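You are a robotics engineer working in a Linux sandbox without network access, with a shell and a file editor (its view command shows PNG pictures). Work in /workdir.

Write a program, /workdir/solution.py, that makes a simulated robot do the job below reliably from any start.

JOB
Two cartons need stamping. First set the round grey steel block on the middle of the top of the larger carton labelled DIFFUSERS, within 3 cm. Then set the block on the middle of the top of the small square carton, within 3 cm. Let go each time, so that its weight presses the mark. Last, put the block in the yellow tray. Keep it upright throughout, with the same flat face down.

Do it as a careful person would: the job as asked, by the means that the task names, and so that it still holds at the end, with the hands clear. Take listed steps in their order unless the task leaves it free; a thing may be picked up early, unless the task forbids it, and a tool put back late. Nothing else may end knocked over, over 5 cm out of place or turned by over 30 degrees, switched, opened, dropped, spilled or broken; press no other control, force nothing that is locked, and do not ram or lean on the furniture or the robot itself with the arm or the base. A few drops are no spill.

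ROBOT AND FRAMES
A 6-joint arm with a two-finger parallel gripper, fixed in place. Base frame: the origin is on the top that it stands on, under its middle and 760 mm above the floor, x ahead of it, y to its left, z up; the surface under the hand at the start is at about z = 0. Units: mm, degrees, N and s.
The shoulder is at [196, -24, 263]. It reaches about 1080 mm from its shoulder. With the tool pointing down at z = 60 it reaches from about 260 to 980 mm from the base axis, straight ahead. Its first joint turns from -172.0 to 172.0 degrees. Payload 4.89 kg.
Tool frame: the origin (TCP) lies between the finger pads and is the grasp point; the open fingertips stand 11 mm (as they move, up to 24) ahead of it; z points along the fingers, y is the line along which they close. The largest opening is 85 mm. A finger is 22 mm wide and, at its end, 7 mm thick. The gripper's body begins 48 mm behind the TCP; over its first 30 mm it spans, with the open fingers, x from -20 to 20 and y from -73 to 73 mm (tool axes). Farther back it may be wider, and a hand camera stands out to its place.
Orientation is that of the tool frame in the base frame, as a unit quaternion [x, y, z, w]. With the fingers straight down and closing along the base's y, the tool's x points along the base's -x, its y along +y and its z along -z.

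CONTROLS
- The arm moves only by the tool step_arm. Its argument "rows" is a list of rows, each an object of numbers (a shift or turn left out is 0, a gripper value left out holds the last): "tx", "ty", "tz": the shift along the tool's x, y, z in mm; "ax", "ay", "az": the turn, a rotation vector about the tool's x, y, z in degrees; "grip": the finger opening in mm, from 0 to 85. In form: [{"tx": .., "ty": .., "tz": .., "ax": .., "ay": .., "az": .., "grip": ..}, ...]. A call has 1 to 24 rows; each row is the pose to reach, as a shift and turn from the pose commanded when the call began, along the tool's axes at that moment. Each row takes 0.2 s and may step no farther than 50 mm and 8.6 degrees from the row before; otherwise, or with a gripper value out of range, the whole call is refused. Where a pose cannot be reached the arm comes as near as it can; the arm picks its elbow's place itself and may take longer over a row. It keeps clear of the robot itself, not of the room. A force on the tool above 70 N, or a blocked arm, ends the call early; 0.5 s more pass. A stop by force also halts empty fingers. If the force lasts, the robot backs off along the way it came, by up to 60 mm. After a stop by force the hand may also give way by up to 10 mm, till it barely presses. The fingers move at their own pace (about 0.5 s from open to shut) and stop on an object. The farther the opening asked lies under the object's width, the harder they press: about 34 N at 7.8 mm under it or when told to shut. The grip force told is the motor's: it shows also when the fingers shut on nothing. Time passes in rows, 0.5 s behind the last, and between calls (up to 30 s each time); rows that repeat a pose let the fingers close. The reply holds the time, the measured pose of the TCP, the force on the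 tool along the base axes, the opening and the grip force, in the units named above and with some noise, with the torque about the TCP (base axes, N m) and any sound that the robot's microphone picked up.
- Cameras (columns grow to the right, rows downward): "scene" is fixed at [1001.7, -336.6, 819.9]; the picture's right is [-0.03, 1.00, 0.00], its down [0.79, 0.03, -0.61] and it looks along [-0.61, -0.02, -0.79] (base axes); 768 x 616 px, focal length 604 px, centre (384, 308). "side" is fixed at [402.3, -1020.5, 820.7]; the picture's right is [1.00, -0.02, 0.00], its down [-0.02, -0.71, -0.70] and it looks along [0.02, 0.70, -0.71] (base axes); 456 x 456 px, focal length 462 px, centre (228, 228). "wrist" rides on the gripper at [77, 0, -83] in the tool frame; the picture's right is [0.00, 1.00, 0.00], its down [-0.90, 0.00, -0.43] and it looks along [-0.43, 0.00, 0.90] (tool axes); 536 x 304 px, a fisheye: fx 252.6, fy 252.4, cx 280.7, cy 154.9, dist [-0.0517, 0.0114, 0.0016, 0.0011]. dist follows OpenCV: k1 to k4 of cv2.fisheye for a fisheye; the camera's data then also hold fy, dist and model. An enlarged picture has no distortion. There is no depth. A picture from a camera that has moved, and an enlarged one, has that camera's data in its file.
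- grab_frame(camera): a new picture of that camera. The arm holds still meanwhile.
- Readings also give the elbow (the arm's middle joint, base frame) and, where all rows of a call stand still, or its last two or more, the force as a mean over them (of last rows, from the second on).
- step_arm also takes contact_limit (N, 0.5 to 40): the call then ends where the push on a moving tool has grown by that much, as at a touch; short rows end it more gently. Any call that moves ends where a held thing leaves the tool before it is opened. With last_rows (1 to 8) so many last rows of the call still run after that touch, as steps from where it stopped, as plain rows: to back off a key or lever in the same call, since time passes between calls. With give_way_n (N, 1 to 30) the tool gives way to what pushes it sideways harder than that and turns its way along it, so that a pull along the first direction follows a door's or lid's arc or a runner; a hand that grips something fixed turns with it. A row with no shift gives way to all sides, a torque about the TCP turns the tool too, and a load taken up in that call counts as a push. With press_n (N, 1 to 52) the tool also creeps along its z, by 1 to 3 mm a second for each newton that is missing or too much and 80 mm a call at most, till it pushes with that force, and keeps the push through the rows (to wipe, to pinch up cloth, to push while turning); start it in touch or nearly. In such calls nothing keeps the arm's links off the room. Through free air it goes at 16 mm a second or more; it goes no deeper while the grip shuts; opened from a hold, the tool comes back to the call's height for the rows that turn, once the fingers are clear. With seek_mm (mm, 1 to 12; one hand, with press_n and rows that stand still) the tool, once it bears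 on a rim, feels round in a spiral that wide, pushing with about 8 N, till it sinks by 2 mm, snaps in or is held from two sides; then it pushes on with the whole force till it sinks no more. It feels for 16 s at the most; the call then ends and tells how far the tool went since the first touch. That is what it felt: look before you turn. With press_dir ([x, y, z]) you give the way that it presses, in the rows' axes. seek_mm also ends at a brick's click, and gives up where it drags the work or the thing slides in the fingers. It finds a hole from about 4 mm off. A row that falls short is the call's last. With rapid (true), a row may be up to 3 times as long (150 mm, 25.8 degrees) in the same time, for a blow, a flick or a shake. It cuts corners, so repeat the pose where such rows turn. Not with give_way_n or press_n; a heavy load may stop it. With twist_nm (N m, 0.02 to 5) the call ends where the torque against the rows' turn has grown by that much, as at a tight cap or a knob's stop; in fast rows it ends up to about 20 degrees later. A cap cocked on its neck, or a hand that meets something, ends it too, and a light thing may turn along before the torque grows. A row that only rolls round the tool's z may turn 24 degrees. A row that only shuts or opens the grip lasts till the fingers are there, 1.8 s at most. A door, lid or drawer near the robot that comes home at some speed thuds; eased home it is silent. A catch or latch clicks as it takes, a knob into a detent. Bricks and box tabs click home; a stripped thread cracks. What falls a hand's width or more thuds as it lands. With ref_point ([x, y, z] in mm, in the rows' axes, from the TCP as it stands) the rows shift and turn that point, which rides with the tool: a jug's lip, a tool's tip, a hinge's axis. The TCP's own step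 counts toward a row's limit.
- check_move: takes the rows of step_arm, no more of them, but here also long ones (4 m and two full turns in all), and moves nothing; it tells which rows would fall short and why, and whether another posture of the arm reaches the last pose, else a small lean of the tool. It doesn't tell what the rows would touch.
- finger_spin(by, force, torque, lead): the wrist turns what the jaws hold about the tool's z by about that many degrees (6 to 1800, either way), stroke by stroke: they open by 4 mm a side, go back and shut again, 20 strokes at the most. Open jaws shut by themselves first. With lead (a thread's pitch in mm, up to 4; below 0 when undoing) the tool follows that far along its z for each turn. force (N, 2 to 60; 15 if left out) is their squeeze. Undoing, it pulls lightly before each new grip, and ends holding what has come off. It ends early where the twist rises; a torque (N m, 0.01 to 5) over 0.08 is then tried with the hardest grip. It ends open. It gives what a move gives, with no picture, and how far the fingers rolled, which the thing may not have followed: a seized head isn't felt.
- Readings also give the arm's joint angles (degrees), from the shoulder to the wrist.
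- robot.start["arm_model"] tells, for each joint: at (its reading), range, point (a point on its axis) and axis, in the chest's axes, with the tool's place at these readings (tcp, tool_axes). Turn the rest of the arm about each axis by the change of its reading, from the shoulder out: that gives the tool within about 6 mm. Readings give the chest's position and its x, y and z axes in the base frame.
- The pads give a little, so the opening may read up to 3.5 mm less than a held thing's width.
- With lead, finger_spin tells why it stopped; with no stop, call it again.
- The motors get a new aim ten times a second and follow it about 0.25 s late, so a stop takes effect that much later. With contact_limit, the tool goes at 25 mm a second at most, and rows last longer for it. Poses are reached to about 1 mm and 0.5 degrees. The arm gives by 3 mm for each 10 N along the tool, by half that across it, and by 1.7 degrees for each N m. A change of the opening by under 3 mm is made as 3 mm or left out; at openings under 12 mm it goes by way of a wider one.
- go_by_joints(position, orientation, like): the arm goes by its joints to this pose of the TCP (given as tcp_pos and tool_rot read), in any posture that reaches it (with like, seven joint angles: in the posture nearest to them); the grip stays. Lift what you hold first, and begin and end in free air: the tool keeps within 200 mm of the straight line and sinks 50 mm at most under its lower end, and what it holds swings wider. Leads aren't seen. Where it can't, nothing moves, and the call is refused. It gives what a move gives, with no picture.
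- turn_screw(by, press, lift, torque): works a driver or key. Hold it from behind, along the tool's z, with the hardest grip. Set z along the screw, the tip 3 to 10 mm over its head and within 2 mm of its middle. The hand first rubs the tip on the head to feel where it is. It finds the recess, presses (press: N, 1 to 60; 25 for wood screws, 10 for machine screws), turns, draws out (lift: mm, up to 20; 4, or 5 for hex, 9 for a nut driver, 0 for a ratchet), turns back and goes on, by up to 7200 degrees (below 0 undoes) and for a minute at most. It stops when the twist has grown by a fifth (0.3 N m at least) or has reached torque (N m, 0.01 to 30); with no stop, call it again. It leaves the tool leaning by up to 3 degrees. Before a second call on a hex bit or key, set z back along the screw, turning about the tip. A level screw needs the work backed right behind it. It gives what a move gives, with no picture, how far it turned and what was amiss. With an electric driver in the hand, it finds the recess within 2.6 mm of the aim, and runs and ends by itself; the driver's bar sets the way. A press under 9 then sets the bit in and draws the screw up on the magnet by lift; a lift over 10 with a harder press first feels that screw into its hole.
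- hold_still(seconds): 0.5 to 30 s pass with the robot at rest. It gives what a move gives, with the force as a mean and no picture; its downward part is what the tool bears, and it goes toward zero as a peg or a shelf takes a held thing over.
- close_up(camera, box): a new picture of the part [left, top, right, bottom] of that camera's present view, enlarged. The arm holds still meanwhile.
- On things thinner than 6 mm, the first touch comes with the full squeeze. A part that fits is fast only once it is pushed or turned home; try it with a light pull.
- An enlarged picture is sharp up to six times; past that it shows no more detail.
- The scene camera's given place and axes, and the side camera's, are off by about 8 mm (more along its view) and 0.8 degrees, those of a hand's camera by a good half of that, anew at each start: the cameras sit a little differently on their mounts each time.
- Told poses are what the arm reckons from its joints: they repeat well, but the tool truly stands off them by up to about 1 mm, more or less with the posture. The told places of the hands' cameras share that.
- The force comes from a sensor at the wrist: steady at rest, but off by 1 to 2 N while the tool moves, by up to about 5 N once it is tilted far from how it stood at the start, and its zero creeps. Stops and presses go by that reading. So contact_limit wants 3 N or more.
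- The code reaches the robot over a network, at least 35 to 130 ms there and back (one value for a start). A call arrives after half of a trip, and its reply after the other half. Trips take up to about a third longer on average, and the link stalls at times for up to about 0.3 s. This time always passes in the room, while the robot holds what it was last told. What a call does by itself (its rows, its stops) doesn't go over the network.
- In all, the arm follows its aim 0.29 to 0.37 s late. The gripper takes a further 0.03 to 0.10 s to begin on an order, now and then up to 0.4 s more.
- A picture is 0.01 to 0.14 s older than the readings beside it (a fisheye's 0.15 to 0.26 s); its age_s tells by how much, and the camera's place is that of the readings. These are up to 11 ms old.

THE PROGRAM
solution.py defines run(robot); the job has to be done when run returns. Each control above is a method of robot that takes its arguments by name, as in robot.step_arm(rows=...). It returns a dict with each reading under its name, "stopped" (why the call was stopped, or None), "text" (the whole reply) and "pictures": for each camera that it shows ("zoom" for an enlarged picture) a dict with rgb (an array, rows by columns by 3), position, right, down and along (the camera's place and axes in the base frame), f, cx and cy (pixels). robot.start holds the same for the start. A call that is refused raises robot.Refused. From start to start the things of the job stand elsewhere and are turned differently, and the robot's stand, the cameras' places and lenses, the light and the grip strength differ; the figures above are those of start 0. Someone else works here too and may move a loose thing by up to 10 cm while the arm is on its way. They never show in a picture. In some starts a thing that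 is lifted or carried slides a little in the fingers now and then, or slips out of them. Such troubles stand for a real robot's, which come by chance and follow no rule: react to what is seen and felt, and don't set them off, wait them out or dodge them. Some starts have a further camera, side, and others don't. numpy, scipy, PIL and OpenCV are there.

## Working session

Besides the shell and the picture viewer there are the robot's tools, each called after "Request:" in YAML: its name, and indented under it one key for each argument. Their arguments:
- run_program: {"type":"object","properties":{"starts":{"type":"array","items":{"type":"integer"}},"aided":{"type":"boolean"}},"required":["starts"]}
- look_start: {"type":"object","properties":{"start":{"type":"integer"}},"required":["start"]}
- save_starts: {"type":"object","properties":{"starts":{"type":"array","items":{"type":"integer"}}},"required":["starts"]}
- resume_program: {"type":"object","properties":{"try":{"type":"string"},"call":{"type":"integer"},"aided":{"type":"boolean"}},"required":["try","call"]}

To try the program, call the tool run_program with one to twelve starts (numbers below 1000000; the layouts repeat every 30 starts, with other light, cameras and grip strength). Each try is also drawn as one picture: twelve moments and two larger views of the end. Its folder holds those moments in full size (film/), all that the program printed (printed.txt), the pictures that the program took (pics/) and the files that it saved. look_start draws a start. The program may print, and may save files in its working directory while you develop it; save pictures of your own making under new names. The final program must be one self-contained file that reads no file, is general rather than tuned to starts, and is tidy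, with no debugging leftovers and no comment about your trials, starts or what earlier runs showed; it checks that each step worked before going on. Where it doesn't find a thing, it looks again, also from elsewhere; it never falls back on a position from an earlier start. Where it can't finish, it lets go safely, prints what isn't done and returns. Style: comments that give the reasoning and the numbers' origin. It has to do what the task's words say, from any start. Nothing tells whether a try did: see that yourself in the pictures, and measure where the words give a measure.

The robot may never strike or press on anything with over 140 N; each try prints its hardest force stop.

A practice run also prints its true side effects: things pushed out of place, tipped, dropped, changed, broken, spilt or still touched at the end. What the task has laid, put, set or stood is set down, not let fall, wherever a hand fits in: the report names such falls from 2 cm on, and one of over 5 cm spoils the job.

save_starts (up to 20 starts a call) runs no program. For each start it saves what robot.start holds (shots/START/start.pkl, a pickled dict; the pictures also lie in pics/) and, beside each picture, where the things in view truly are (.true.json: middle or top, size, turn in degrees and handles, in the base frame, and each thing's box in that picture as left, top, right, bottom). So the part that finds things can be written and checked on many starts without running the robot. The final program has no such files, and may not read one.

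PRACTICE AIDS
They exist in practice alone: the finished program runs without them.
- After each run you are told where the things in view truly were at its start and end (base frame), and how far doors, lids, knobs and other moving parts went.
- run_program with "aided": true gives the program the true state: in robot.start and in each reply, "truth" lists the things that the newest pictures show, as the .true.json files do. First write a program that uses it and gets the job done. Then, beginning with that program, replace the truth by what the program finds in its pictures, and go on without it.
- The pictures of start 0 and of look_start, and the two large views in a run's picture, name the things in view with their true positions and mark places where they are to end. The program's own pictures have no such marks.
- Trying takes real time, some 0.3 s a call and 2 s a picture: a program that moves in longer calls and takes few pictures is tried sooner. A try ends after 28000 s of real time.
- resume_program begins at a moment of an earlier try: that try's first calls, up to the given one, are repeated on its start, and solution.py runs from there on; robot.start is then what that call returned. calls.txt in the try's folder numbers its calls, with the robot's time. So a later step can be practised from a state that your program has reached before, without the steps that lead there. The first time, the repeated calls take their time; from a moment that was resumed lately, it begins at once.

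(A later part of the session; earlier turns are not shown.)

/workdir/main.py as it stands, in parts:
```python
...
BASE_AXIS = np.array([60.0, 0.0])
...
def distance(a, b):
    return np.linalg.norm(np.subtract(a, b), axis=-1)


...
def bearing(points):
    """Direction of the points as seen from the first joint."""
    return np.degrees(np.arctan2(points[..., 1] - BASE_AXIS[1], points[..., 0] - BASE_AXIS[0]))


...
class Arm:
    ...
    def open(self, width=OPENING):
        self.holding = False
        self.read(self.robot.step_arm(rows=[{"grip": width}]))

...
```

```bash
cd /workdir; cut -c1-190 runs/007_start51/trace.txt | head -40; echo; grep -n "" runs/007_start53/trace.txt | cut -c1-200 | sed -n '60,400p' | grep -v "step_arm.*w 5[56]" | head -130
```

```text
   0 start 0.0 [-239.0, -738.2, 441.4] F [0.0, 0.0, 0.0] w 85.0  ([225.0, -396.0, 11.0], 0)
survey () -> None ([228.1, -392.4] 0 1.00 1.00)
   1 step_arm 2.7 [-239.3, -738.2, 441.3] F [-0.1, -0.1, -0.3] w 75.9  ([225.0, -396.0, 11.0], 0)
   2 step_arm 3.5 [-234.3, -734.3, 439.3] F [-0.1, 0.0, 0.0] w 75.9  ([225.0, -396.0, 11.0], 0)
   5 step_arm 5.7 [-234.3, -734.4, 439.3] F [0.0, -0.3, 0.0] w 75.9  ([225.0, -396.0, 11.0], 0)
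   8 step_arm 7.5 [-234.3, -734.4, 439.3] F [0.1, -0.3, -0.1] w 75.9  ([225.0, -396.0, 11.0], 0)
   10 step_arm 9.0 [-234.3, -734.4, 439.3] F [-0.2, -0.4, 0.2] w 75.9  ([225.0, -396.0, 11.0], 0)
   13 step_arm 11.0 [-234.3, -734.4, 439.3] F [-0.1, -0.2, 0.1] w 75.9  ([225.0, -396.0, 11.0], 0)
   16 step_arm 12.9 [-234.3, -734.4, 439.3] F [-0.2, -0.3, 0.1] w 75.9  ([225.0, -396.0, 11.0], 0)
   18 step_arm 14.4 [-234.3, -734.4, 439.3] F [-0.4, -0.2, -0.1] w 75.9  ([225.0, -396.0, 11.0], 0)
   21 step_arm 16.4 [-234.3, -734.4, 439.3] F [-0.4, -0.5, 0.3] w 75.9  ([225.0, -396.0, 11.0], 0)
   24 step_arm 18.3 [-234.3, -734.4, 439.3] F [-0.1, 0.0, 0.3] w 75.9  ([225.0, -396.0, 11.0], 0)
   26 step_arm 19.8 [-233.4, -733.3, 439.3] F [-0.1, -0.4, -0.3] w 75.9  ([225.0, -396.0, 11.0], 0)
   29 step_arm 21.8 [-233.5, -733.4, 439.1] F [0.1, -0.2, -0.2] w 75.9  ([225.0, -396.0, 11.0], 0)
   32 step_arm 23.6 [-233.5, -733.3, 439.1] F [-0.2, -0.2, 0.0] w 75.9  ([225.0, -396.0, 11.0], 0)
   34 step_arm 25.2 [-233.5, -733.4, 439.1] F [-0.2, -0.2, -0.1] w 75.9  ([225.0, -396.0, 11.0], 0)
   37 step_arm 27.2 [-233.5, -733.4, 439.1] F [0.0, -0.2, 0.1] w 75.9  ([225.0, -396.0, 11.0], 0)
   40 step_arm 29.1 [-233.5, -733.4, 439.1] F [0.2, 0.2, -0.2] w 75.9  ([225.0, -396.0, 11.0], 0)
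   42 step_arm 30.6 [-233.5, -733.4, 439.1] F [0.0, -0.2, 0.3] w 75.9  ([225.0, -396.0, 11.0], 0)
   45 step_arm 32.6 [-233.5, -733.4, 439.1] F [0.1, -0.3, 0.2] w 75.9  ([225.0, -396.0, 11.0], 0)
   48 step_arm 34.4 [-233.5, -733.4, 439.1] F [0.1, -0.1, -0.2] w 75.9  ([225.0, -396.0, 11.0], 0)
   50 step_arm 36.0 [-233.5, -733.4, 439.1] F [-0.6, -0.3, 0.0] w 75.9  ([225.0, -396.0, 11.0], 0)
   53 step_arm 38.0 [-233.5, -733.4, 439.1] F [0.1, -0.2, -0.2] w 75.9  ([225.0, -396.0, 11.0], 0)
   56 step_arm 39.8 [-233.5, -733.4, 439.1] F [0.2, -0.1, 0.1] w 75.9  ([225.0, -396.0, 11.0], 0)

60:   59 step_arm 68.6 [587.1, 373.1, 132.9] F [1.5, -0.2, 1.3] w 76.2  ([587.0, 372.0, 120.0], 0)
61:block_near (6) -> ([586.5, 373.2] 110 0.89 0.89)  ERR [-0.3, 1.3]
63:   62 step_arm 72.4 [586.6, 373.6, 189.8] F [1.2, -0.8, 0.5] w 0.0 stopped in row 3: the held thing left the too ([586.0, 374.0, 120.0], 0)
64:   63 step_arm 73.9 [586.9, 373.8, 190.0] F [1.1, -0.4, 0.3] w 76.2  ([586.0, 374.0, 120.0], 0)
65:   64 step_arm 75.2 [586.3, 373.4, 274.4] F [0.4, -0.7, 0.3] w 76.2  ([586.0, 374.0, 120.0], 0)
66:locate_block () -> None ([586.8, 375.4] 110 1.00 1.00) ERR [-1.5, 0.6]
67:plan_placing (small carton) -> ([395.1, 599.1, 83.0] 60.78 0) 
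68:plan_picking (small carton) -> ([586.8, 375.4, 133.0] 35.47 0) 
69:   68 step_arm 77.2 [587.0, 375.4, 190.6] F [1.3, -0.1, 1.0] w 76.2  ([586.0, 374.0, 120.0], 0)
70:   69 step_arm 78.4 [586.8, 375.4, 177.5] F [0.4, 0.0, 0.9] w 76.2  ([586.0, 374.0, 120.0], 0)
71:block_near (7) -> ([586.7, 375.3] 110 1.00 1.00)  ERR [-1.3, 0.7]
72:   71 step_arm 79.9 [586.4, 375.0, 150.3] F [0.3, 0.5, 1.0] w 76.2  ([586.0, 374.0, 120.0], 0)
73:   72 step_arm 81.3 [586.2, 375.0, 133.2] F [0.2, -0.6, 0.9] w 76.2  ([586.0, 374.0, 120.0], 0)
74:block_near (6) -> ([586.0, 374.7] 110 0.90 0.90)  ERR [-0.4, 0.6]
78:locate_shape (small carton) -> None ([393.5, 598.3] 27.50 0.67 0.71) ERR [-0.5, 2.3]
79:plan_placing (small carton) -> ([393.5, 598.3, 83.0] 60.86 0) 
82:stays_put (small carton) -> True 
85:touch_down (([393.5, 598.3, 83.0] 60.86 0)) -> True 
86:stays_put (small carton) -> True 
87:   85 step_arm 97.4 [394.1, 598.5, 88.0] F [1.7, -0.1, 0.5] w 76.2  ([394.0, 597.0, 71.0], 0)
88:   86 step_arm 99.1 [393.9, 597.8, 189.8] F [0.6, -0.6, 0.6] w 76.2  ([394.0, 597.0, 71.0], 0)
89:   87 step_arm 100.2 [393.8, 597.8, 249.8] F [0.2, -0.8, 0.7] w 76.2  ([394.0, 597.0, 71.0], 0)
90:locate_block () -> None ([394.2, 599.1] 60 1.00 1.00) ERR [-2.0, 0.9]
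91:rests_on (small carton) -> True ([394.2, 599.1] 60 1.00 1.00) TRUE_OFF 1.00
92:plan_placing (yellow tray) -> ([373.2, 14.3, 27.0] -37.39 0) 
93:plan_picking (yellow tray) -> ([394.2, 599.1, 83.0] 60.85 0) 
94:   91 step_arm 102.0 [394.0, 599.3, 190.5] F [0.1, -0.2, 1.3] w 76.2  ([394.0, 597.0, 71.0], 0)
95:   92 step_arm 103.2 [394.2, 599.4, 149.4] F [0.3, -0.8, 0.9] w 76.2  ([394.0, 597.0, 71.0], 0)
96:   93 step_arm 104.8 [394.5, 599.5, 128.0] F [0.8, -0.4, 1.1] w 76.2  ([394.0, 597.0, 71.0], 0)
97:block_near (7) -> ([393.7, 599.0] 60 1.00 1.00)  ERR [-1.6, 1.3]
98:   95 step_arm 107.6 [393.3, 598.4, 83.2] F [0.7, -0.2, 1.2] w 76.2  ([394.0, 597.0, 71.0], 0)
99:block_near (6) -> ([393.3, 597.8] 60 0.81 0.89)  ERR [-0.4, 1.0]
102:   99 step_arm 115.5 [397.0, 15.9, 190.6] F [0.8, 0.2, 0.5] w 47.4  ([396.0, 17.0, 149.0], 5)
103:   100 step_arm 116.6 [397.0, 16.0, 190.3] F [0.5, -0.5, 1.1] w 76.5  ([393.0, 21.0, 15.0], 0)
104:   101 step_arm 117.7 [400.0, 16.1, 249.8] F [0.3, -1.0, 0.8] w 76.5  ([393.0, 21.0, 15.0], 0)
105:locate_block () -> None ([394.4, 22.5] 4 1.00 1.00) ERR [-1.5, 1.5]
106:plan_placing (yellow tray) -> ([368.7, 10.5, 27.0] -38.05 0) 
107:plan_picking (yellow tray) -> ([394.4, 22.5, 27.0] 53.86 0) 
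108:   105 step_arm 120.9 [394.4, 22.1, 190.1] F [0.5, -0.2, 0.7] w 76.5  ([393.0, 21.0, 15.0], 0)
109:   106 step_arm 122.0 [394.6, 22.3, 150.3] F [0.7, 0.1, 1.5] w 76.5  ([393.0, 21.0, 15.0], 0)
110:   107 step_arm 125.9 [394.3, 22.8, 71.9] F [0.6, -1.0, 0.9] w 76.5  ([393.0, 21.0, 15.0], 0)
111:block_near (7) -> ([393.7, 22.4] 4 0.97 1.00)  ERR [-1.6, 0.3]
112:   109 step_arm 128.6 [394.1, 22.3, 26.9] F [1.0, -0.3, 1.1] w 76.5  ([393.0, 21.0, 15.0], 0)
113:block_near (6) -> ([393.8, 22.0] 4 0.88 0.88)  ERR [-1.3, -0.0]
114:   111 step_arm 134.5 [394.1, 22.6, 28.0] F [1.0, -0.6, 5.0] w 61.4  ([390.0, 22.0, 15.0], 1)
115:   112 step_arm 136.1 [393.9, 22.8, 27.8] F [0.2, -0.5, 0.6] w 76.5  ([390.0, 23.0, 15.0], 0)
116:   113 step_arm 138.2 [392.3, 22.6, 189.2] F [0.1, -0.9, 0.2] w 76.5  ([390.0, 23.0, 15.0], 0)
117:   114 step_arm 140.4 [399.4, 22.7, 221.6] F [1.0, 0.3, 0.6] w 76.5  ([390.0, 23.0, 15.0], 0)
118:locate_block () -> None ([390.9, 23.6] 4 1.00 1.00) ERR [-1.0, 0.5]
119:plan_placing (yellow tray) -> ([364.1, 12.8, 27.0] -37.59 0) 
120:plan_picking (yellow tray) -> ([390.9, 23.6, 27.0] 54.08 0) 
121:   118 step_arm 143.2 [390.7, 23.3, 190.0] F [0.7, -0.4, 0.5] w 76.5  ([390.0, 23.0, 15.0], 0)
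122:   119 step_arm 144.4 [391.4, 24.1, 150.3] F [0.9, -0.7, 1.2] w 76.5  ([390.0, 23.0, 15.0], 0)
123:   120 step_arm 148.2 [390.8, 23.4, 71.8] F [0.7, -0.6, 1.0] w 76.5  ([390.0, 23.0, 15.0], 0)
124:block_near (7) -> ([389.9, 24.1] 4 0.95 1.00)  ERR [-0.8, 0.7]
125:   122 step_arm 150.9 [389.7, 23.5, 27.2] F [0.9, -0.8, 1.7] w 76.5  ([390.0, 23.0, 15.0], 0)
126:block_near (6) -> ([389.5, 23.3] 4 0.88 0.88)  ERR [0.1, 0.6]
127:   124 step_arm 156.9 [389.9, 23.8, 27.7] F [1.1, -0.9, 5.2] w 61.1  ([387.0, 24.0, 15.0], 1)
128:   125 step_arm 158.4 [389.8, 23.9, 27.4] F [0.9, -0.3, 0.2] w 76.2  ([386.0, 25.0, 15.0], 0)
129:   126 step_arm 160.6 [387.1, 25.1, 189.6] F [1.2, 0.2, -0.2] w 76.2  ([386.0, 25.0, 15.0], 0)
130:   127 step_arm 162.7 [399.4, 25.0, 221.8] F [1.2, 0.3, 0.4] w 76.2  ([386.0, 25.0, 15.0], 0)
131:locate_block () -> None ([388.0, 25.9] 4 1.00 1.00) ERR [-2.0, 0.7]
132:plan_placing (yellow tray) -> ([361.1, 15.8, 27.0] -37.00 0) 
133:plan_picking (yellow tray) -> ([388.0, 25.9, 27.0] 54.51 0) 
134:   131 step_arm 165.5 [388.2, 26.0, 190.0] F [1.9, 0.0, 1.2] w 76.2  ([386.0, 25.0, 15.0], 0)
135:   132 step_arm 166.6 [387.3, 26.2, 150.5] F [1.2, -1.1, 0.7] w 76.2  ([386.0, 25.0, 15.0], 0)
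136:   133 step_arm 170.5 [388.4, 25.4, 72.0] F [0.9, -0.2, 0.8] w 76.2  ([386.0, 25.0, 15.0], 0)
137:block_near (7) -> ([386.5, 26.4] 4 0.97 1.00)  ERR [-1.5, 0.4]
138:   135 step_arm 173.2 [386.7, 26.1, 27.2] F [1.1, -0.3, 1.1] w 76.2  ([386.0, 25.0, 15.0], 0)
139:block_near (6) -> ([386.5, 25.8] 4 0.88 0.88)  ERR [-0.9, 0.1]
140:   137 step_arm 179.2 [387.5, 26.3, 28.6] F [0.3, -1.0, 6.4] w 61.1  ([384.0, 26.0, 15.0], 1)
141:   138 step_arm 181.2 [387.5, 26.4, 28.9] F [1.1, 0.0, 0.1] w 76.2  ([383.0, 27.0, 15.0], 0)
142:   139 step_arm 183.3 [383.6, 27.9, 188.1] F [1.0, -1.0, 0.3] w 76.2  ([383.0, 27.0, 15.0], 0)
143:   140 step_arm 185.4 [399.6, 27.3, 221.5] F [0.9, 0.5, 0.3] w 76.2  ([383.0, 27.0, 15.0], 0)
144:locate_block () -> None ([384.6, 27.5] 4 1.00 1.00) ERR [-1.7, 0.3]
145:plan_placing (yellow tray) -> ([358.1, 16.8, 27.0] -36.77 0) 
146:plan_picking (yellow tray) -> ([384.6, 27.5, 27.0] 54.84 0) 
147:   144 step_arm 188.5 [384.3, 26.9, 190.4] F [0.6, -0.4, 0.8] w 76.2  ([383.0, 27.0, 15.0], 0)
148:   145 step_arm 189.6 [383.9, 27.5, 149.7] F [0.7, 0.3, 1.3] w 76.2  ([383.0, 27.0, 15.0], 0)
149:   146 step_arm 193.5 [385.7, 27.5, 72.3] F [0.7, -0.1, 0.8] w 76.2  ([383.0, 27.0, 15.0], 0)
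150:block_near (7) -> ([384.0, 28.0] 4 0.97 1.00)  ERR [-1.4, -0.2]
151:   148 step_arm 196.2 [383.6, 28.8, 26.9] F [0.3, -0.5, 0.9] w 76.2  ([383.0, 27.0, 15.0], 0)
152:block_near (6) -> ([383.5, 27.6] 4 0.88 0.88)  ERR [-0.8, -0.0]
153:   150 step_arm 202.2 [384.2, 28.7, 28.1] F [0.7, -0.4, 5.3] w 60.8  ([380.0, 28.0, 15.0], 1)
154:   151 step_arm 203.7 [384.0, 28.8, 27.7] F [0.8, -0.3, 0.7] w 76.2  ([380.0, 28.0, 15.0], 0)
155:   152 step_arm 205.8 [382.2, 29.8, 188.8] F [1.5, -0.3, 0.0] w 76.2  ([380.0, 28.0, 15.0], 0)
156:   153 step_arm 208.0 [398.5, 28.8, 222.3] F [0.5, -0.5, -0.1] w 76.2  ([380.0, 28.0, 15.0], 0)
157:locate_block () -> None ([381.5, 29.1] 4 1.00 1.00) ERR [-1.6, 1.0]
158:plan_placing (yellow tray) -> ([354.4, 18.3, 27.0] -36.44 0) 
159:plan_picking (yellow tray) -> ([381.5, 29.1, 27.0] 55.18 0) 
160:   157 step_arm 210.9 [382.1, 28.9, 190.1] F [1.0, 0.4, 0.7] w 76.2  ([380.0, 28.0, 15.0], 0)
161:   158 step_arm 212.0 [381.2, 30.0, 149.7] F [0.3, -0.7, 1.4] w 76.2  ([380.0, 28.0, 15.0], 0)
162:   159 step_arm 215.8 [381.7, 28.7, 72.5] F [0.8, 0.1, 0.7] w 76.2  ([380.0, 28.0, 15.0], 0)
163:block_near (7) -> ([380.2, 29.7] 4 0.94 1.00)  ERR [-1.5, 0.8]
164:   161 step_arm 218.6 [379.8, 29.1, 26.4] F [1.0, 0.1, 1.2] w 76.2  ([380.0, 28.0, 15.0], 0)
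165:block_near (6) -> ([380.2, 29.3] 4 0.88 0.88)  ERR [-1.2, 0.6]
166:   163 step_arm 224.5 [379.9, 29.5, 27.9] F [1.2, -0.2, 4.6] w 61.1  ([377.0, 30.0, 15.0], 1)
167:   164 step_arm 226.1 [379.9, 29.5, 27.8] F [0.8, -0.4, 0.2] w 76.2  ([377.0, 31.0, 15.0], 0)
168:   165 step_arm 228.2 [377.6, 31.2, 189.0] F [1.6, -0.7, 0.3] w 76.2  ([377.0, 31.0, 15.0], 0)
169:   166 step_arm 230.3 [398.4, 31.5, 221.2] F [0.5, -0.5, -0.4] w 76.2  ([377.0, 31.0, 15.0], 0)
170:locate_block () -> None ([378.6, 31.8] 4 1.00 1.00) ERR [-1.7, 0.6]
171:plan_placing (yellow tray) -> ([351.4, 20.7, 27.0] -35.94 0) 
172:plan_picking (yellow tray) -> ([378.6, 31.8, 27.0] 55.70 0) 
173:   170 step_arm 233.2 [378.9, 31.6, 190.4] F [1.5, -0.7, 0.7] w 76.2  ([377.0, 31.0, 15.0], 0)
174:   171 step_arm 234.3 [379.0, 32.1, 150.3] F [0.5, -1.3, 1.0] w 76.2  ([377.0, 31.0, 15.0], 0)
175:   172 step_arm 238.2 [377.9, 31.9, 72.0] F [0.3, 0.2, 0.6] w 76.2  ([377.0, 31.0, 15.0], 0)
176:block_near (7) -> ([377.2, 32.3] 4 0.97 1.00)  ERR [-1.2, 0.6]
177:   174 step_arm 240.9 [377.3, 33.1, 27.0] F [1.6, 0.2, 0.8] w 76.2  ([377.0, 31.0, 15.0], 0)
178:block_near (6) -> ([376.9, 31.8] 4 0.88 0.88)  ERR [-0.6, 0.6]
179:   176 step_arm 246.8 [377.5, 32.8, 28.4] F [1.3, -0.5, 5.4] w 60.8  ([374.0, 32.0, 15.0], 1)
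180:   177 step_arm 248.4 [377.5, 32.8, 27.9] F [1.2, -1.0, 0.4] w 76.2  ([373.0, 32.0, 15.0], 0)
181:   178 step_arm 250.5 [374.8, 34.6, 188.9] F [1.2, -0.1, -0.6] w 76.2  ([373.0, 32.0, 15.0], 0)
```

View /workdir/runs/007_start53/film.png

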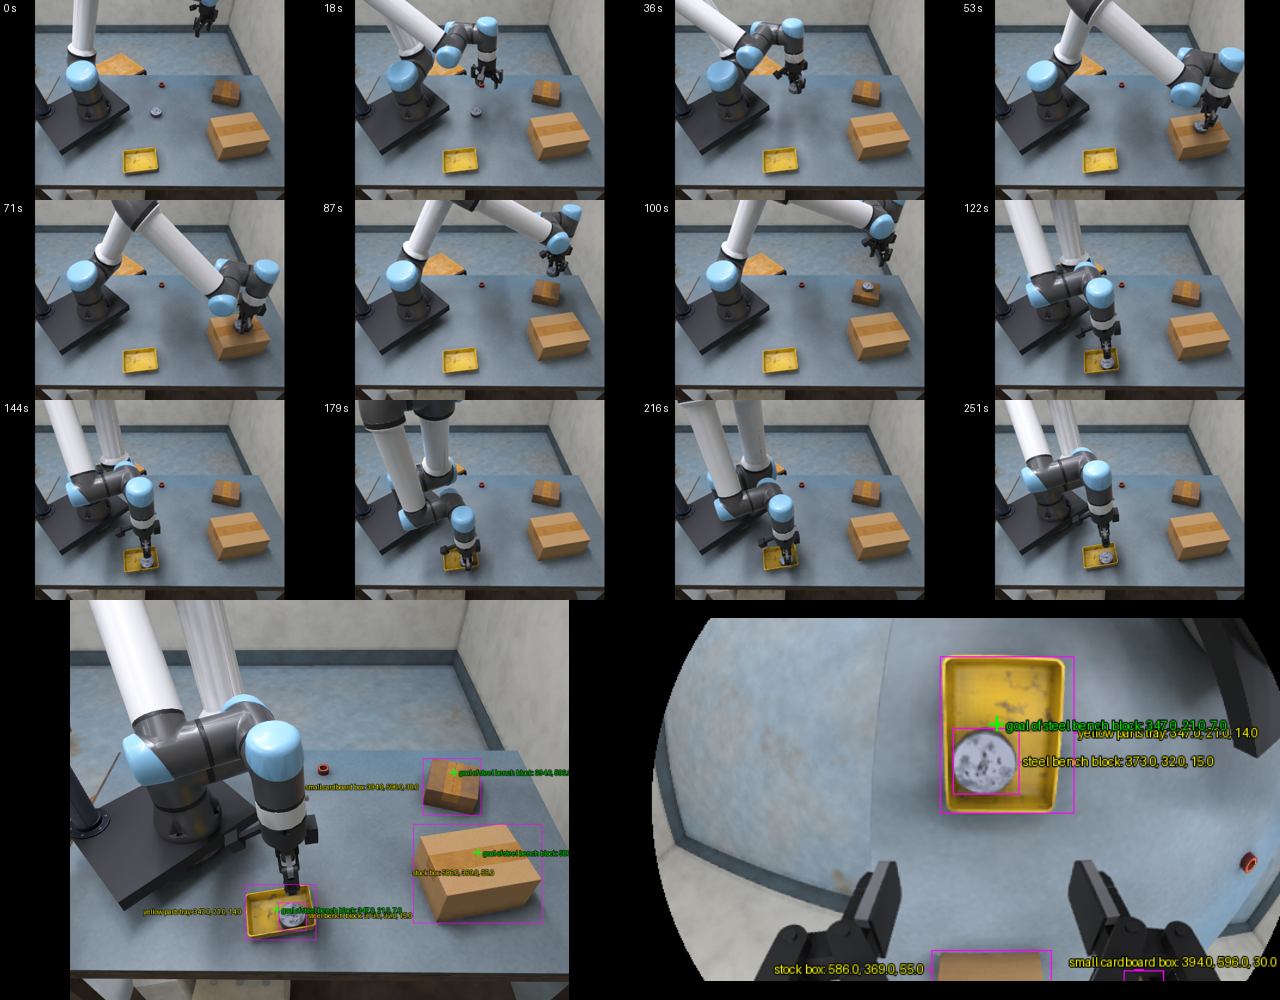

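```bash
cd /workdir && sed -n 1,12p runs/007_start51/calls.txt | cut -c1-600; python3 - <<'EOF'
import pickle
L=pickle.load(open('runs/007_start51/log.pkl','rb'))
print(L[0][1]['text'][:1500]); print(L[1][1]['state']['text'])
EOF
for d in runs/006_* runs/007_*; do grep -B3 -A1 -h -E "held thing|w (4|3|2|1)[0-9]\.|w 5[0-4]" $d/trace.txt | grep step_arm | cut -c1-170 | sed "s/^/${d:5} /"; done
```

```text
1 2.7 s step_arm
2 3.5 s step_arm
3 3.6 s grab_frame
4 4.3 s grab_frame
5 5.7 s step_arm
6 5.7 s grab_frame
7 6.4 s grab_frame
8 7.5 s step_arm
9 7.6 s grab_frame
10 9.0 s step_arm
11 9.1 s grab_frame
12 9.7 s grab_frame
clock: 0.0
tcp_pos: [-239.0, -738.2, 441.4]
tool_rot: [-0.001, 1.0, 0.0, 0.0]
contact_force: [0.0, 0.0, 0.0]
ft_torque: [0.0, 0.0, 0.0]
width: 85.0
finger_force: 0.0
joint angles: [-121.8, 48.6, 0.0, 20.5, 69.1, 90.0, -121.8]
elbow: [-101.9, -275.0, 544.1]
chest position: [0.1, -0.0, 262.9]
chest axes: [[1.0, 0.0004, 0.0], [-0.0004, 1.0, 0.0], [0.0, 0.0, 1.0]]
clock: 3.5
tcp_pos: [-234.3, -734.3, 439.3]
tool_rot: [0.009, 1.0, 0.0, 0.0]
contact_force: [-0.1, 0.0, 0.0]
ft_torque: [0.0, -0.01, -0.02]
width: 75.9
finger_force: 0.0
joint angles: [-121.6, 46.5, 0.0, 24.8, 71.3, 90.0, -120.7]
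elbow: [-96.0, -266.0, 556.1]
out of reach, approached as far as the arm can: row 1 (row 1: the arm would meet the robot's body; short by 27.0 mm and 4.0 degrees)
joints allow a turn about the tool's z of: [290.0, -50.0]
chest position: [0.1, -0.0, 262.9]
chest axes: [[1.0, 0.0, 0.0], [0.0, 1.0, 0.0], [0.0, 0.0, 1.0]]
006_start21    58 step_arm 74.2 [134.5, -362.8, 23.1] F [0.3, 0.9, 0.2] w 56.4  ([134.0, -364.0, 11.0], 0)
006_start21    59 step_arm 76.3 [135.3, -361.6, 189.7] F [0.6, 0.5, -4.6] w 56.4  ([135.0, -363.0, 177.0], 0)
006_start21    60 step_arm 78.0 [121.3, -467.1, 200.0] F [0.3, 0.1, 0.4] w 0.0 stopped in row 4: the held thing left the too ([130.0, -401.0, 11.0], 0)
006_start21    61 step_arm 79.6 [121.1, -466.9, 199.8] F [0.2, -0.1, 0.0] w 76.2  ([130.0, -401.0, 11.0], 0)
006_start21    97 step_arm 120.5 [66.5, -805.6, 134.6] F [0.4, 1.9, 0.5] w 56.1  ([66.0, -806.0, 121.0], 0)
006_start21    98 step_arm 121.8 [67.0, -805.8, 188.8] F [0.1, 0.9, -4.9] w 56.1  ([66.0, -806.0, 175.0], 0)
006_start21    99 step_arm 123.4 [183.8, -729.5, 189.8] F [-0.1, 0.2, 0.1] w 0.0 stopped in row 5: the held thing left the too ([122.0, -770.0, 120.0], 0)
006_start21    100 step_arm 125.0 [183.5, -729.7, 189.4] F [0.1, -0.2, -0.1] w 76.2  ([122.0, -770.0, 120.0], 0)
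006_start21    136 step_arm 164.3 [352.5, -631.8, 83.9] F [0.1, 1.4, 3.2] w 56.1  ([352.0, -632.0, 71.0], 0)
006_start21    137 step_arm 166.0 [353.0, -631.5, 189.1] F [0.5, 0.3, -4.9] w 56.1  ([353.0, -632.0, 176.0], 0)
006_start21    138 step_arm 168.4 [243.5, -381.4, 190.4] F [0.2, 0.2, 0.2] w 0.0 stopped in row 9: the held thing left the too ([247.0, -431.0, 11.0], 0)
006_start21    139 step_arm 170.0 [243.6, -381.6, 190.4] F [0.0, -0.1, 0.2] w 76.5  ([247.0, -431.0, 11.0], 0)
006_start26    23 step_arm 33.2 [623.8, -436.0, 22.8] F [0.3, 0.4, 0.4] w 76.0  ([623.0, -438.0, 11.0], 0)
006_start26    25 step_arm 35.5 [623.6, -436.2, 23.1] F [0.3, -0.2, 0.1] w 56.3  ([624.0, -437.0, 11.0], 0)
006_start26    26 step_arm 37.0 [623.2, -435.8, 127.5] F [-0.5, 0.3, -0.2] w 0.0 stopped in row 5: the held thing left the too ([623.0, -436.0, 11.0], 0)
006_start26    27 step_arm 38.4 [623.1, -435.6, 190.3] F [-0.4, 0.5, -0.2] w 0.0  ([623.0, -436.0, 11.0], 0)
006_start26    48 step_arm 63.6 [574.1, -456.4, 22.9] F [0.3, 0.6, 0.4] w 76.0  ([574.0, -457.0, 11.0], 0)
006_start26    50 step_arm 65.7 [574.1, -456.2, 23.2] F [1.1, -0.3, -0.7] w 56.3  ([574.0, -457.0, 11.0], 0)
006_start26    51 step_arm 67.4 [574.4, -456.3, 146.0] F [-0.2, 0.4, 0.2] w 0.0 stopped in row 6: the held thing left the too ([576.0, -458.0, 11.0], 0)
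006_start26    52 step_arm 68.6 [573.8, -456.0, 189.4] F [0.5, 0.7, 0.0] w 0.0  ([576.0, -458.0, 11.0], 0)
006_start26    87 step_arm 108.4 [517.3, -656.6, 133.1] F [-0.3, -0.3, -0.1] w 56.0  ([517.0, -657.0, 120.0], 0)
006_start26    88 step_arm 109.8 [518.0, -656.5, 190.3] F [-0.2, -0.5, -4.3] w 56.0  ([518.0, -657.0, 177.0], 0)
006_start26    89 step_arm 112.7 [705.8, -342.7, 189.4] F [0.4, 0.8, 0.0] w 0.0 stopped in row 11: the held thing left the to ([672.0, -400.0, 11.0], 0)
006_start26    90 step_arm 114.3 [705.8, -342.8, 189.3] F [0.4, 0.5, 0.0] w 76.3  ([672.0, -400.0, 11.0], 0)
007_start41    23 step_arm 32.7 [60.1, 357.3, 23.0] F [0.0, 0.2, 0.4] w 76.2  ([60.0, 357.0, 11.0], 0)
007_start41    25 step_arm 34.6 [60.2, 356.8, 22.7] F [-0.3, 0.4, 0.2] w 56.1  ([60.0, 356.0, 11.0], 0)
007_start41    26 step_arm 36.2 [59.6, 356.6, 135.1] F [0.3, 0.2, 0.2] w 0.0 stopped in row 5: the held thing left the too ([47.0, 362.0, 11.0], 0)
007_start41    27 step_arm 37.5 [59.6, 357.0, 190.1] F [0.4, -0.1, -0.4] w 0.0  ([47.0, 362.0, 11.0], 0)
007_start41    37 step_arm 49.7 [47.0, 363.1, 22.9] F [0.0, -0.2, 0.6] w 76.2  ([47.0, 362.0, 11.0], 0)
007_start41    39 step_arm 51.6 [46.9, 363.0, 22.4] F [-0.4, -0.2, -0.3] w 56.1  ([47.0, 362.0, 11.0], 0)
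007_start41    40 step_arm 53.7 [46.9, 362.0, 190.6] F [0.2, -0.1, -0.1] w 0.0 stopped in row 7: the held thing left the too ([48.0, 361.0, 11.0], 0)
007_start41    41 step_arm 55.2 [47.0, 361.8, 190.5] F [-0.1, 0.1, -0.3] w 76.5  ([48.0, 361.0, 11.0], 0)
007_start41    50 step_arm 65.9 [46.8, 361.4, 22.6] F [-0.2, 0.3, 0.5] w 76.5  ([48.0, 361.0, 11.0], 0)
007_start41    52 step_arm 67.8 [46.7, 361.3, 22.3] F [0.9, 0.7, 0.5] w 56.1  ([47.0, 360.0, 11.0], 0)
007_start41    53 step_arm 69.3 [47.3, 361.1, 129.1] F [0.1, -0.3, 0.2] w 0.0 stopped in row 5: the held thing left the too ([50.0, 360.0, 11.0], 0)
007_start41    54 step_arm 70.7 [47.2, 361.3, 190.4] F [0.5, 0.1, 0.0] w 0.0  ([50.0, 360.0, 11.0], 0)
007_start49    48 step_arm 59.8 [503.9, -646.9, 132.8] F [-1.7, 1.5, 2.6] w 56.4  ([503.0, -646.0, 120.0], 0)
007_start49    49 step_arm 61.1 [503.9, -646.8, 189.8] F [-0.1, 0.7, -4.4] w 56.1  ([503.0, -646.0, 174.0], 0)
007_start49    50 step_arm 62.8 [574.1, -508.8, 190.1] F [-0.7, -0.2, -0.2] w 0.0 stopped in row 5: the held thing left the too ([536.0, -576.0, 120.0], 0)
007_start49    51 step_arm 64.2 [573.8, -509.1, 189.7] F [-0.7, 0.2, -0.3] w 76.5  ([536.0, -576.0, 120.0], 0)
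007_start53    46 step_arm 56.3 [587.3, 372.1, 132.7] F [0.3, 0.3, 1.3] w 76.8  ([587.0, 371.0, 120.0], 0)
007_start53    48 step_arm 58.4 [587.1, 372.0, 133.6] F [-0.5, -0.1, 3.5] w 56.0  ([586.0, 372.0, 121.0], 0)
007_start53    49 step_arm 59.8 [587.3, 372.2, 189.3] F [0.8, -1.2, -0.2] w 22.1 stopped in row 3: the held thing left the too ([587.0, 372.0, 120.0], 0)
007_start53    50 step_arm 61.1 [587.4, 372.3, 189.3] F [0.7, -0.8, 0.1] w 76.2  ([587.0, 372.0, 120.0], 0)
007_start53    59 step_arm 68.6 [587.1, 373.1, 132.9] F [1.5, -0.2, 1.3] w 76.2  ([587.0, 372.0, 120.0], 0)
007_start53    61 step_arm 70.7 [586.4, 373.4, 133.5] F [-0.2, 0.7, 2.0] w 56.0  ([586.0, 373.0, 121.0], 0)
007_start53    62 step_arm 72.4 [586.6, 373.6, 189.8] F [1.2, -0.8, 0.5] w 0.0 stopped in row 3: the held thing left the too ([586.0, 374.0, 120.0], 0)
007_start53    63 step_arm 73.9 [586.9, 373.8, 190.0] F [1.1, -0.4, 0.3] w 76.2  ([586.0, 374.0, 120.0], 0)
007_start53    97 step_arm 109.6 [393.8, 598.5, 83.7] F [1.0, 0.1, 2.4] w 56.0  ([394.0, 598.0, 71.0], 0)
007_start53    98 step_arm 111.3 [393.6, 598.2, 189.6] F [1.4, 0.1, -3.3] w 56.0  ([393.0, 598.0, 177.0], 1)
007_start53    99 step_arm 115.5 [397.0, 15.9, 190.6] F [0.8, 0.2, 0.5] w 47.4  ([396.0, 17.0, 149.0], 5)
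007_start53    100 step_arm 116.6 [397.0, 16.0, 190.3] F [0.5, -0.5, 1.1] w 76.5  ([393.0, 21.0, 15.0], 0)
007_start55    68 step_arm 77.3 [559.8, -491.1, 83.3] F [0.5, -0.4, 0.5] w 76.8  ([561.0, -493.0, 71.0], 0)
007_start55    70 step_arm 79.4 [559.8, -491.3, 83.7] F [0.6, -0.4, 1.5] w 56.0  ([561.0, -493.0, 71.0], 0)
007_start55    71 step_arm 80.9 [559.8, -491.7, 177.5] F [1.0, -0.1, -0.4] w 0.0 stopped in row 5: the held thing left the too ([560.0, -493.0, 71.0], 0)
007_start55    72 step_arm 81.8 [559.7, -491.6, 190.2] F [0.8, -0.3, -0.1] w 0.0  ([560.0, -493.0, 71.0], 0)
007_start56    23 step_arm 31.5 [623.1, -436.9, 22.9] F [-0.4, -0.2, 0.3] w 76.0  ([623.0, -438.0, 11.0], 0)
007_start56    25 step_arm 33.4 [622.9, -437.0, 23.3] F [-0.5, -0.6, 0.3] w 56.4  ([623.0, -437.0, 11.0], 0)
007_start56    26 step_arm 34.9 [623.0, -436.6, 128.4] F [-0.1, -0.5, 0.0] w 0.0 stopped in row 5: the held thing left the too ([625.0, -434.0, 11.0], 0)
007_start56    27 step_arm 36.1 [623.1, -436.4, 190.1] F [-0.7, 0.3, -0.1] w 0.0  ([625.0, -434.0, 11.0], 0)
007_start56    37 step_arm 48.0 [625.1, -433.3, 23.2] F [-0.3, -0.3, 0.1] w 76.0  ([625.0, -434.0, 11.0], 0)
007_start56    39 step_arm 49.9 [625.0, -433.3, 23.6] F [-0.3, 0.2, 2.7] w 56.4  ([626.0, -433.0, 11.0], 0)
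007_start56    40 step_arm 51.3 [625.0, -432.9, 122.1] F [-0.3, 0.0, -0.7] w 0.0 stopped in row 5: the held thing left the too ([626.0, -433.0, 11.0], 0)
007_start56    41 step_arm 52.6 [624.8, -432.8, 190.0] F [-0.2, -0.3, 0.3] w 0.0  ([626.0, -433.0, 11.0], 0)
007_start56    108 step_arm 125.2 [731.8, -301.9, 83.4] F [-0.6, -0.4, 0.3] w 76.4  ([732.0, -304.0, 71.0], 0)
007_start56    110 step_arm 127.1 [731.7, -301.8, 84.1] F [-1.2, 0.2, 2.8] w 56.0  ([733.0, -302.0, 71.0], 0)
007_start56    111 step_arm 128.6 [731.7, -302.0, 182.3] F [-0.2, -0.1, -0.6] w 0.0 stopped in row 5: the held thing left the too ([732.0, -300.0, 71.0], 0)
007_start56    112 step_arm 129.4 [731.4, -301.9, 190.0] F [-0.6, -0.3, -0.1] w 0.0  ([732.0, -300.0, 71.0], 0)
```

View /workdir/runs/007_start51/film.png

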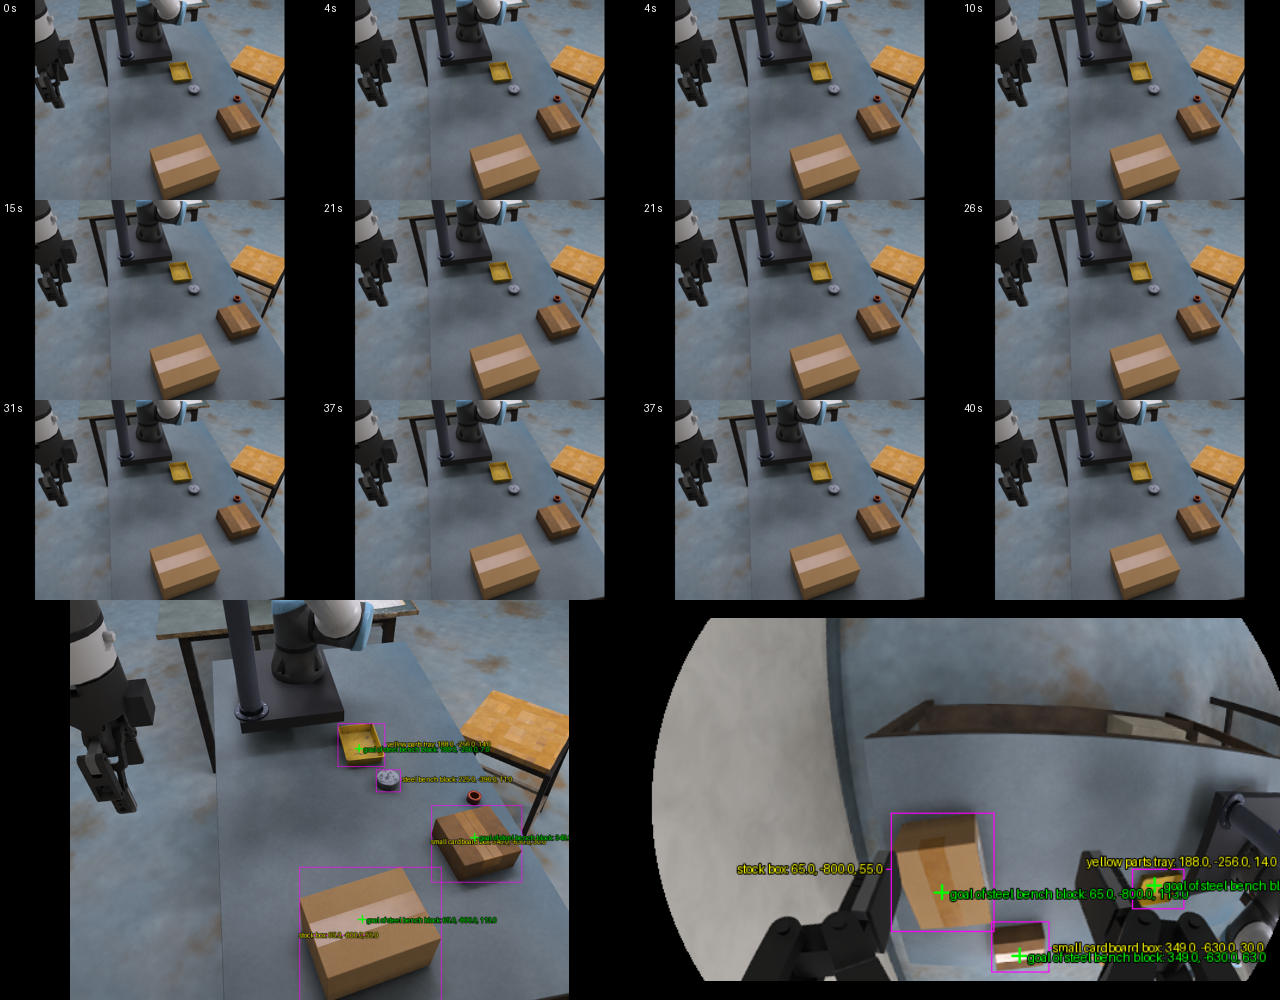

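```bash
cd /workdir && python3 - <<'EOF'
import pickle,glob,numpy as np
from main import *
rows=[]
for s in range(40):
    d=pickle.load(open(f'shots/{s}/start.pkl','rb')); rows.append((s,d))
for f in glob.glob('runs/007*/log.pkl'):
    rows.append((int(f.split('start')[1].split('/')[0]),pickle.load(open(f,'rb'))[0][1]))
for s,d in sorted(rows,key=lambda r:bearing(np.array(r[1]['tcp_pos']))):
    p=np.array(d['tcp_pos']); print(s,round(bearing(p)),round(distance(p[:2],BASE_AXIS)),round(p[2]),np.round(d['tool_rot'],2),list(d['pictures']), d.get('joint angles', d.get('joint_angles')))
print(d.keys())
EOF
```

```text
51 -112 796 441 [-0.  1.  0.  0.] ['scene', 'wrist', 'side'] [-121.8, 48.6, 0.0, 20.5, 69.1, 90.0, -121.8]
12 -99 566 333 [0. 1. 0. 0.] ['scene', 'wrist', 'side'] [-112.4, 9.9, 0.0, 95.9, 105.8, 90.0, -112.4]
17 -86 445 279 [0. 1. 0. 0.] ['scene', 'wrist', 'side'] [-104.0, -4.2, 0.0, 119.3, 115.1, 90.0, -103.9]
0 -83 464 311 [0. 1. 0. 0.] ['scene', 'wrist', 'side'] [-100.1, -3.3, 0.0, 113.3, 110.0, 90.0, -100.1]
21 -82 568 256 [-0.  1.  0.  0.] ['scene', 'wrist', 'side'] [-96.0, 14.0, 0.0, 102.9, 116.8, 90.0, -96.0]
4 -80 566 311 [0. 1. 0. 0.] ['scene', 'wrist', 'side'] [-93.7, 10.8, 0.0, 98.3, 109.0, 90.0, -93.8]
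34 -76 607 300 [0. 1. 0. 0.] ['scene', 'wrist', 'side'] [-88.4, 16.7, 0.0, 92.4, 109.0, 90.0, -88.4]
22 -76 615 283 [0. 1. 0. 0.] ['scene', 'wrist', 'side'] [-88.1, 18.5, 0.0, 92.5, 111.0, 90.0, -88.1]
32 -74 532 332 [0. 1. 0. 0.] ['scene', 'wrist', 'side'] [-89.1, 5.2, 0.0, 101.4, 106.6, 90.0, -89.1]
31 -73 565 325 [0. 1. 0. 0.] ['scene', 'wrist', 'side'] [-87.1, 9.9, 0.0, 97.0, 107.0, 89.9, -87.1]
31 -73 565 325 [0. 1. 0. 0.] ['scene', 'wrist', 'side'] [-87.1, 9.9, 0.0, 97.0, 107.0, 89.9, -87.1]
30 -67 410 344 [0. 1. 0. 0.] ['scene', 'wrist', 'side'] [-85.7, -12.7, 0.0, 116.2, 103.5, 89.9, -85.5]
2 -66 418 257 [0. 1. 0. 0.] ['scene', 'wrist', 'side'] [-84.4, -6.6, 0.0, 124.9, 118.3, 90.0, -84.4]
1 -65 589 314 [0. 1. 0. 0.] ['scene', 'wrist', 'side'] [-78.0, 13.7, 0.0, 94.1, 107.8, 90.0, -78.0]
9 -65 445 277 [0. 1. 0. 0.] ['scene', 'wrist', 'side'] [-82.2, -4.0, 0.0, 119.4, 115.3, 90.0, -82.2]
56 -60 481 256 [0. 1. 0. 0.] ['scene', 'wrist', 'side'] [-76.3, 2.5, 0.0, 116.4, 118.9, 90.0, -76.2]
35 -54 530 256 [0. 1. 0. 0.] ['scene', 'wrist', 'side'] [-68.9, 9.1, 0.0, 109.1, 118.1, 90.0, -68.9]
19 -54 482 328 [0. 1. 0. 0.] ['scene', 'wrist', 'side'] [-70.3, -1.4, 0.0, 108.9, 107.4, 90.0, -70.3]
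52 -54 423 274 [0. 1. 0. 0.] ['scene', 'wrist', 'side'] [-72.2, -7.1, 0.0, 122.7, 115.6, 90.0, -72.2]
37 -54 557 277 [ 0.  1. -0.  0.] ['scene', 'wrist', 'side'] [-67.4, 11.2, 0.0, 103.0, 114.3, 90.1, -67.4]
37 -54 557 277 [ 0.  1. -0.  0.] ['scene', 'wrist', 'side'] [-67.4, 11.2, 0.0, 103.0, 114.3, 90.1, -67.4]
5 -53 500 322 [-0.  1.  0. -0.] ['scene', 'wrist', 'side'] [-68.2, 1.3, 0.0, 107.0, 108.3, 90.1, -68.3]
39 -52 580 348 [ 0.  1. -0.  0.] ['scene', 'wrist', 'side'] [-65.6, 11.2, 0.0, 92.1, 103.4, 90.0, -65.6]
16 -51 555 335 [0. 1. 0. 0.] ['scene', 'wrist', 'side'] [-65.2, 8.3, 0.0, 97.4, 105.7, 90.0, -65.2]
49 -51 596 358 [-0.  1. -0. -0.] ['scene', 'wrist', 'side'] [-63.5, 13.1, 0.0, 88.1, 101.3, 90.1, -63.6]
20 -50 592 264 [-0.  1.  0.  0.] ['scene', 'wrist', 'side'] [-62.9, 16.5, 0.0, 98.4, 114.9, 90.0, -63.0]
36 -38 566 301 [0. 1. 0. 0.] ['scene', 'wrist', 'side'] [-51.3, 11.2, 0.0, 99.3, 110.5, 90.0, -51.3]
36 -38 566 301 [0. 1. 0. 0.] ['scene', 'wrist', 'side'] [-51.3, 11.2, 0.0, 99.3, 110.5, 90.0, -51.3]
24 -37 430 325 [0. 1. 0. 0.] ['scene', 'wrist', 'side'] [-55.3, -8.9, 0.0, 116.0, 107.2, 90.0, -55.3]
26 -34 409 359 [0. 1. 0. 0.] ['scene', 'wrist', 'side'] [-53.4, -13.4, 0.0, 114.5, 101.1, 90.0, -53.4]
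29 -32 550 288 [0. 1. 0. 0.] ['scene', 'wrist', 'side'] [-46.6, 9.7, 0.0, 103.2, 112.9, 90.0, -46.6]
3 -30 493 263 [0. 1. 0. 0.] ['scene', 'wrist', 'side'] [-45.7, 3.6, 0.0, 114.1, 117.7, 90.0, -45.7]
25 -30 425 283 [ 0.  1. -0.  0.] ['scene', 'wrist', 'side'] [-48.0, -7.4, 0.0, 121.4, 114.1, 90.1, -48.0]
38 -29 496 322 [ 0.  1.  0. -0.] ['scene', 'wrist', 'side'] [-44.7, 0.7, 0.0, 107.6, 108.2, 90.0, -44.6]
42 -25 407 329 [0. 1. 0. 0.] ['scene', 'wrist', 'side'] [-44.0, -12.6, 0.0, 118.4, 105.8, 90.1, -44.0]
28 -19 493 284 [0. 1. 0. 0.] ['scene', 'wrist', 'side'] [-35.2, 2.3, 0.0, 112.1, 114.3, 90.0, -35.2]
33 -17 509 353 [0. 1. 0. 0.] ['scene', 'wrist', 'side'] [-31.8, 1.4, 0.0, 102.3, 103.7, 90.0, -31.8]
7 -14 514 315 [ 0.  1.  0. -0.] ['scene', 'wrist', 'side'] [-29.1, 3.6, 0.0, 105.8, 109.3, 90.0, -29.0]
18 -13 424 346 [ 0.  1. -0.  0.] ['scene', 'wrist', 'side'] [-31.8, -10.6, 0.0, 114.3, 103.7, 90.1, -31.8]
8 -11 445 276 [0. 1. 0. 0.] ['scene', 'wrist', 'side'] [-28.5, -4.0, 0.0, 119.6, 115.7, 90.0, -28.4]
10 -10 422 360 [-0.  1. -0.  0.] ['scene', 'wrist', 'side'] [-28.7, -11.4, 0.0, 112.9, 101.5, 90.1, -28.8]
55 -9 424 258 [0. 1. 0. 0.] ['scene', 'wrist', 'side'] [-27.2, -5.8, 0.0, 124.2, 118.4, 90.0, -27.2]
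6 -9 519 321 [ 0.  1. -0.  0.] ['scene', 'wrist', 'side'] [-23.7, 3.9, 0.0, 104.5, 108.5, 90.0, -23.6]
14 4 525 349 [0. 1. 0. 0.] ['scene', 'wrist', 'side'] [-10.4, 3.7, 0.0, 100.4, 104.1, 90.0, -10.5]
27 7 409 284 [0. 1. 0. 0.] ['scene', 'wrist', 'side'] [-12.3, -9.9, 0.0, 123.3, 113.4, 90.0, -12.3]
15 31 533 342 [ 0.  1.  0. -0.] ['scene', 'wrist', 'side'] [16.2, 5.0, 0.0, 100.0, 105.0, 90.0, 16.3]
23 59 455 311 [0. 1. 0. 0.] ['scene', 'wrist', 'side'] [41.8, -4.6, 0.0, 114.5, 109.9, 90.0, 41.8]
53 79 625 299 [0. 1. 0. 0.] ['scene', 'wrist', 'side'] [66.6, 19.0, 0.0, 89.4, 108.4, 90.0, 66.6]
45 81 483 337 [ 0.  1.  0. -0.] ['scene', 'wrist', 'side'] [65.0, -1.6, 0.0, 107.7, 106.0, 90.0, 65.0]
11 86 550 314 [0. 1. 0. 0.] ['scene', 'wrist', 'side'] [71.8, 8.5, 0.0, 100.5, 109.0, 90.0, 71.8]
41 94 564 342 [0. 1. 0. 0.] ['scene', 'wrist', 'side'] [80.1, 9.2, 0.0, 95.3, 104.5, 90.0, 80.1]
13 95 540 294 [0. 1. 0. 0.] ['scene', 'wrist', 'side'] [81.0, 8.1, 0.0, 104.0, 112.1, 90.0, 81.0]
dict_keys(['stopped', 'text', 'clock', 'tcp_pos', 'tool_rot', 'contact_force', 'ft_torque', 'width', 'finger_force', 'joint angles', 'elbow', 'chest position', 'chest axes', 'pictures', 'arm_model'])
```

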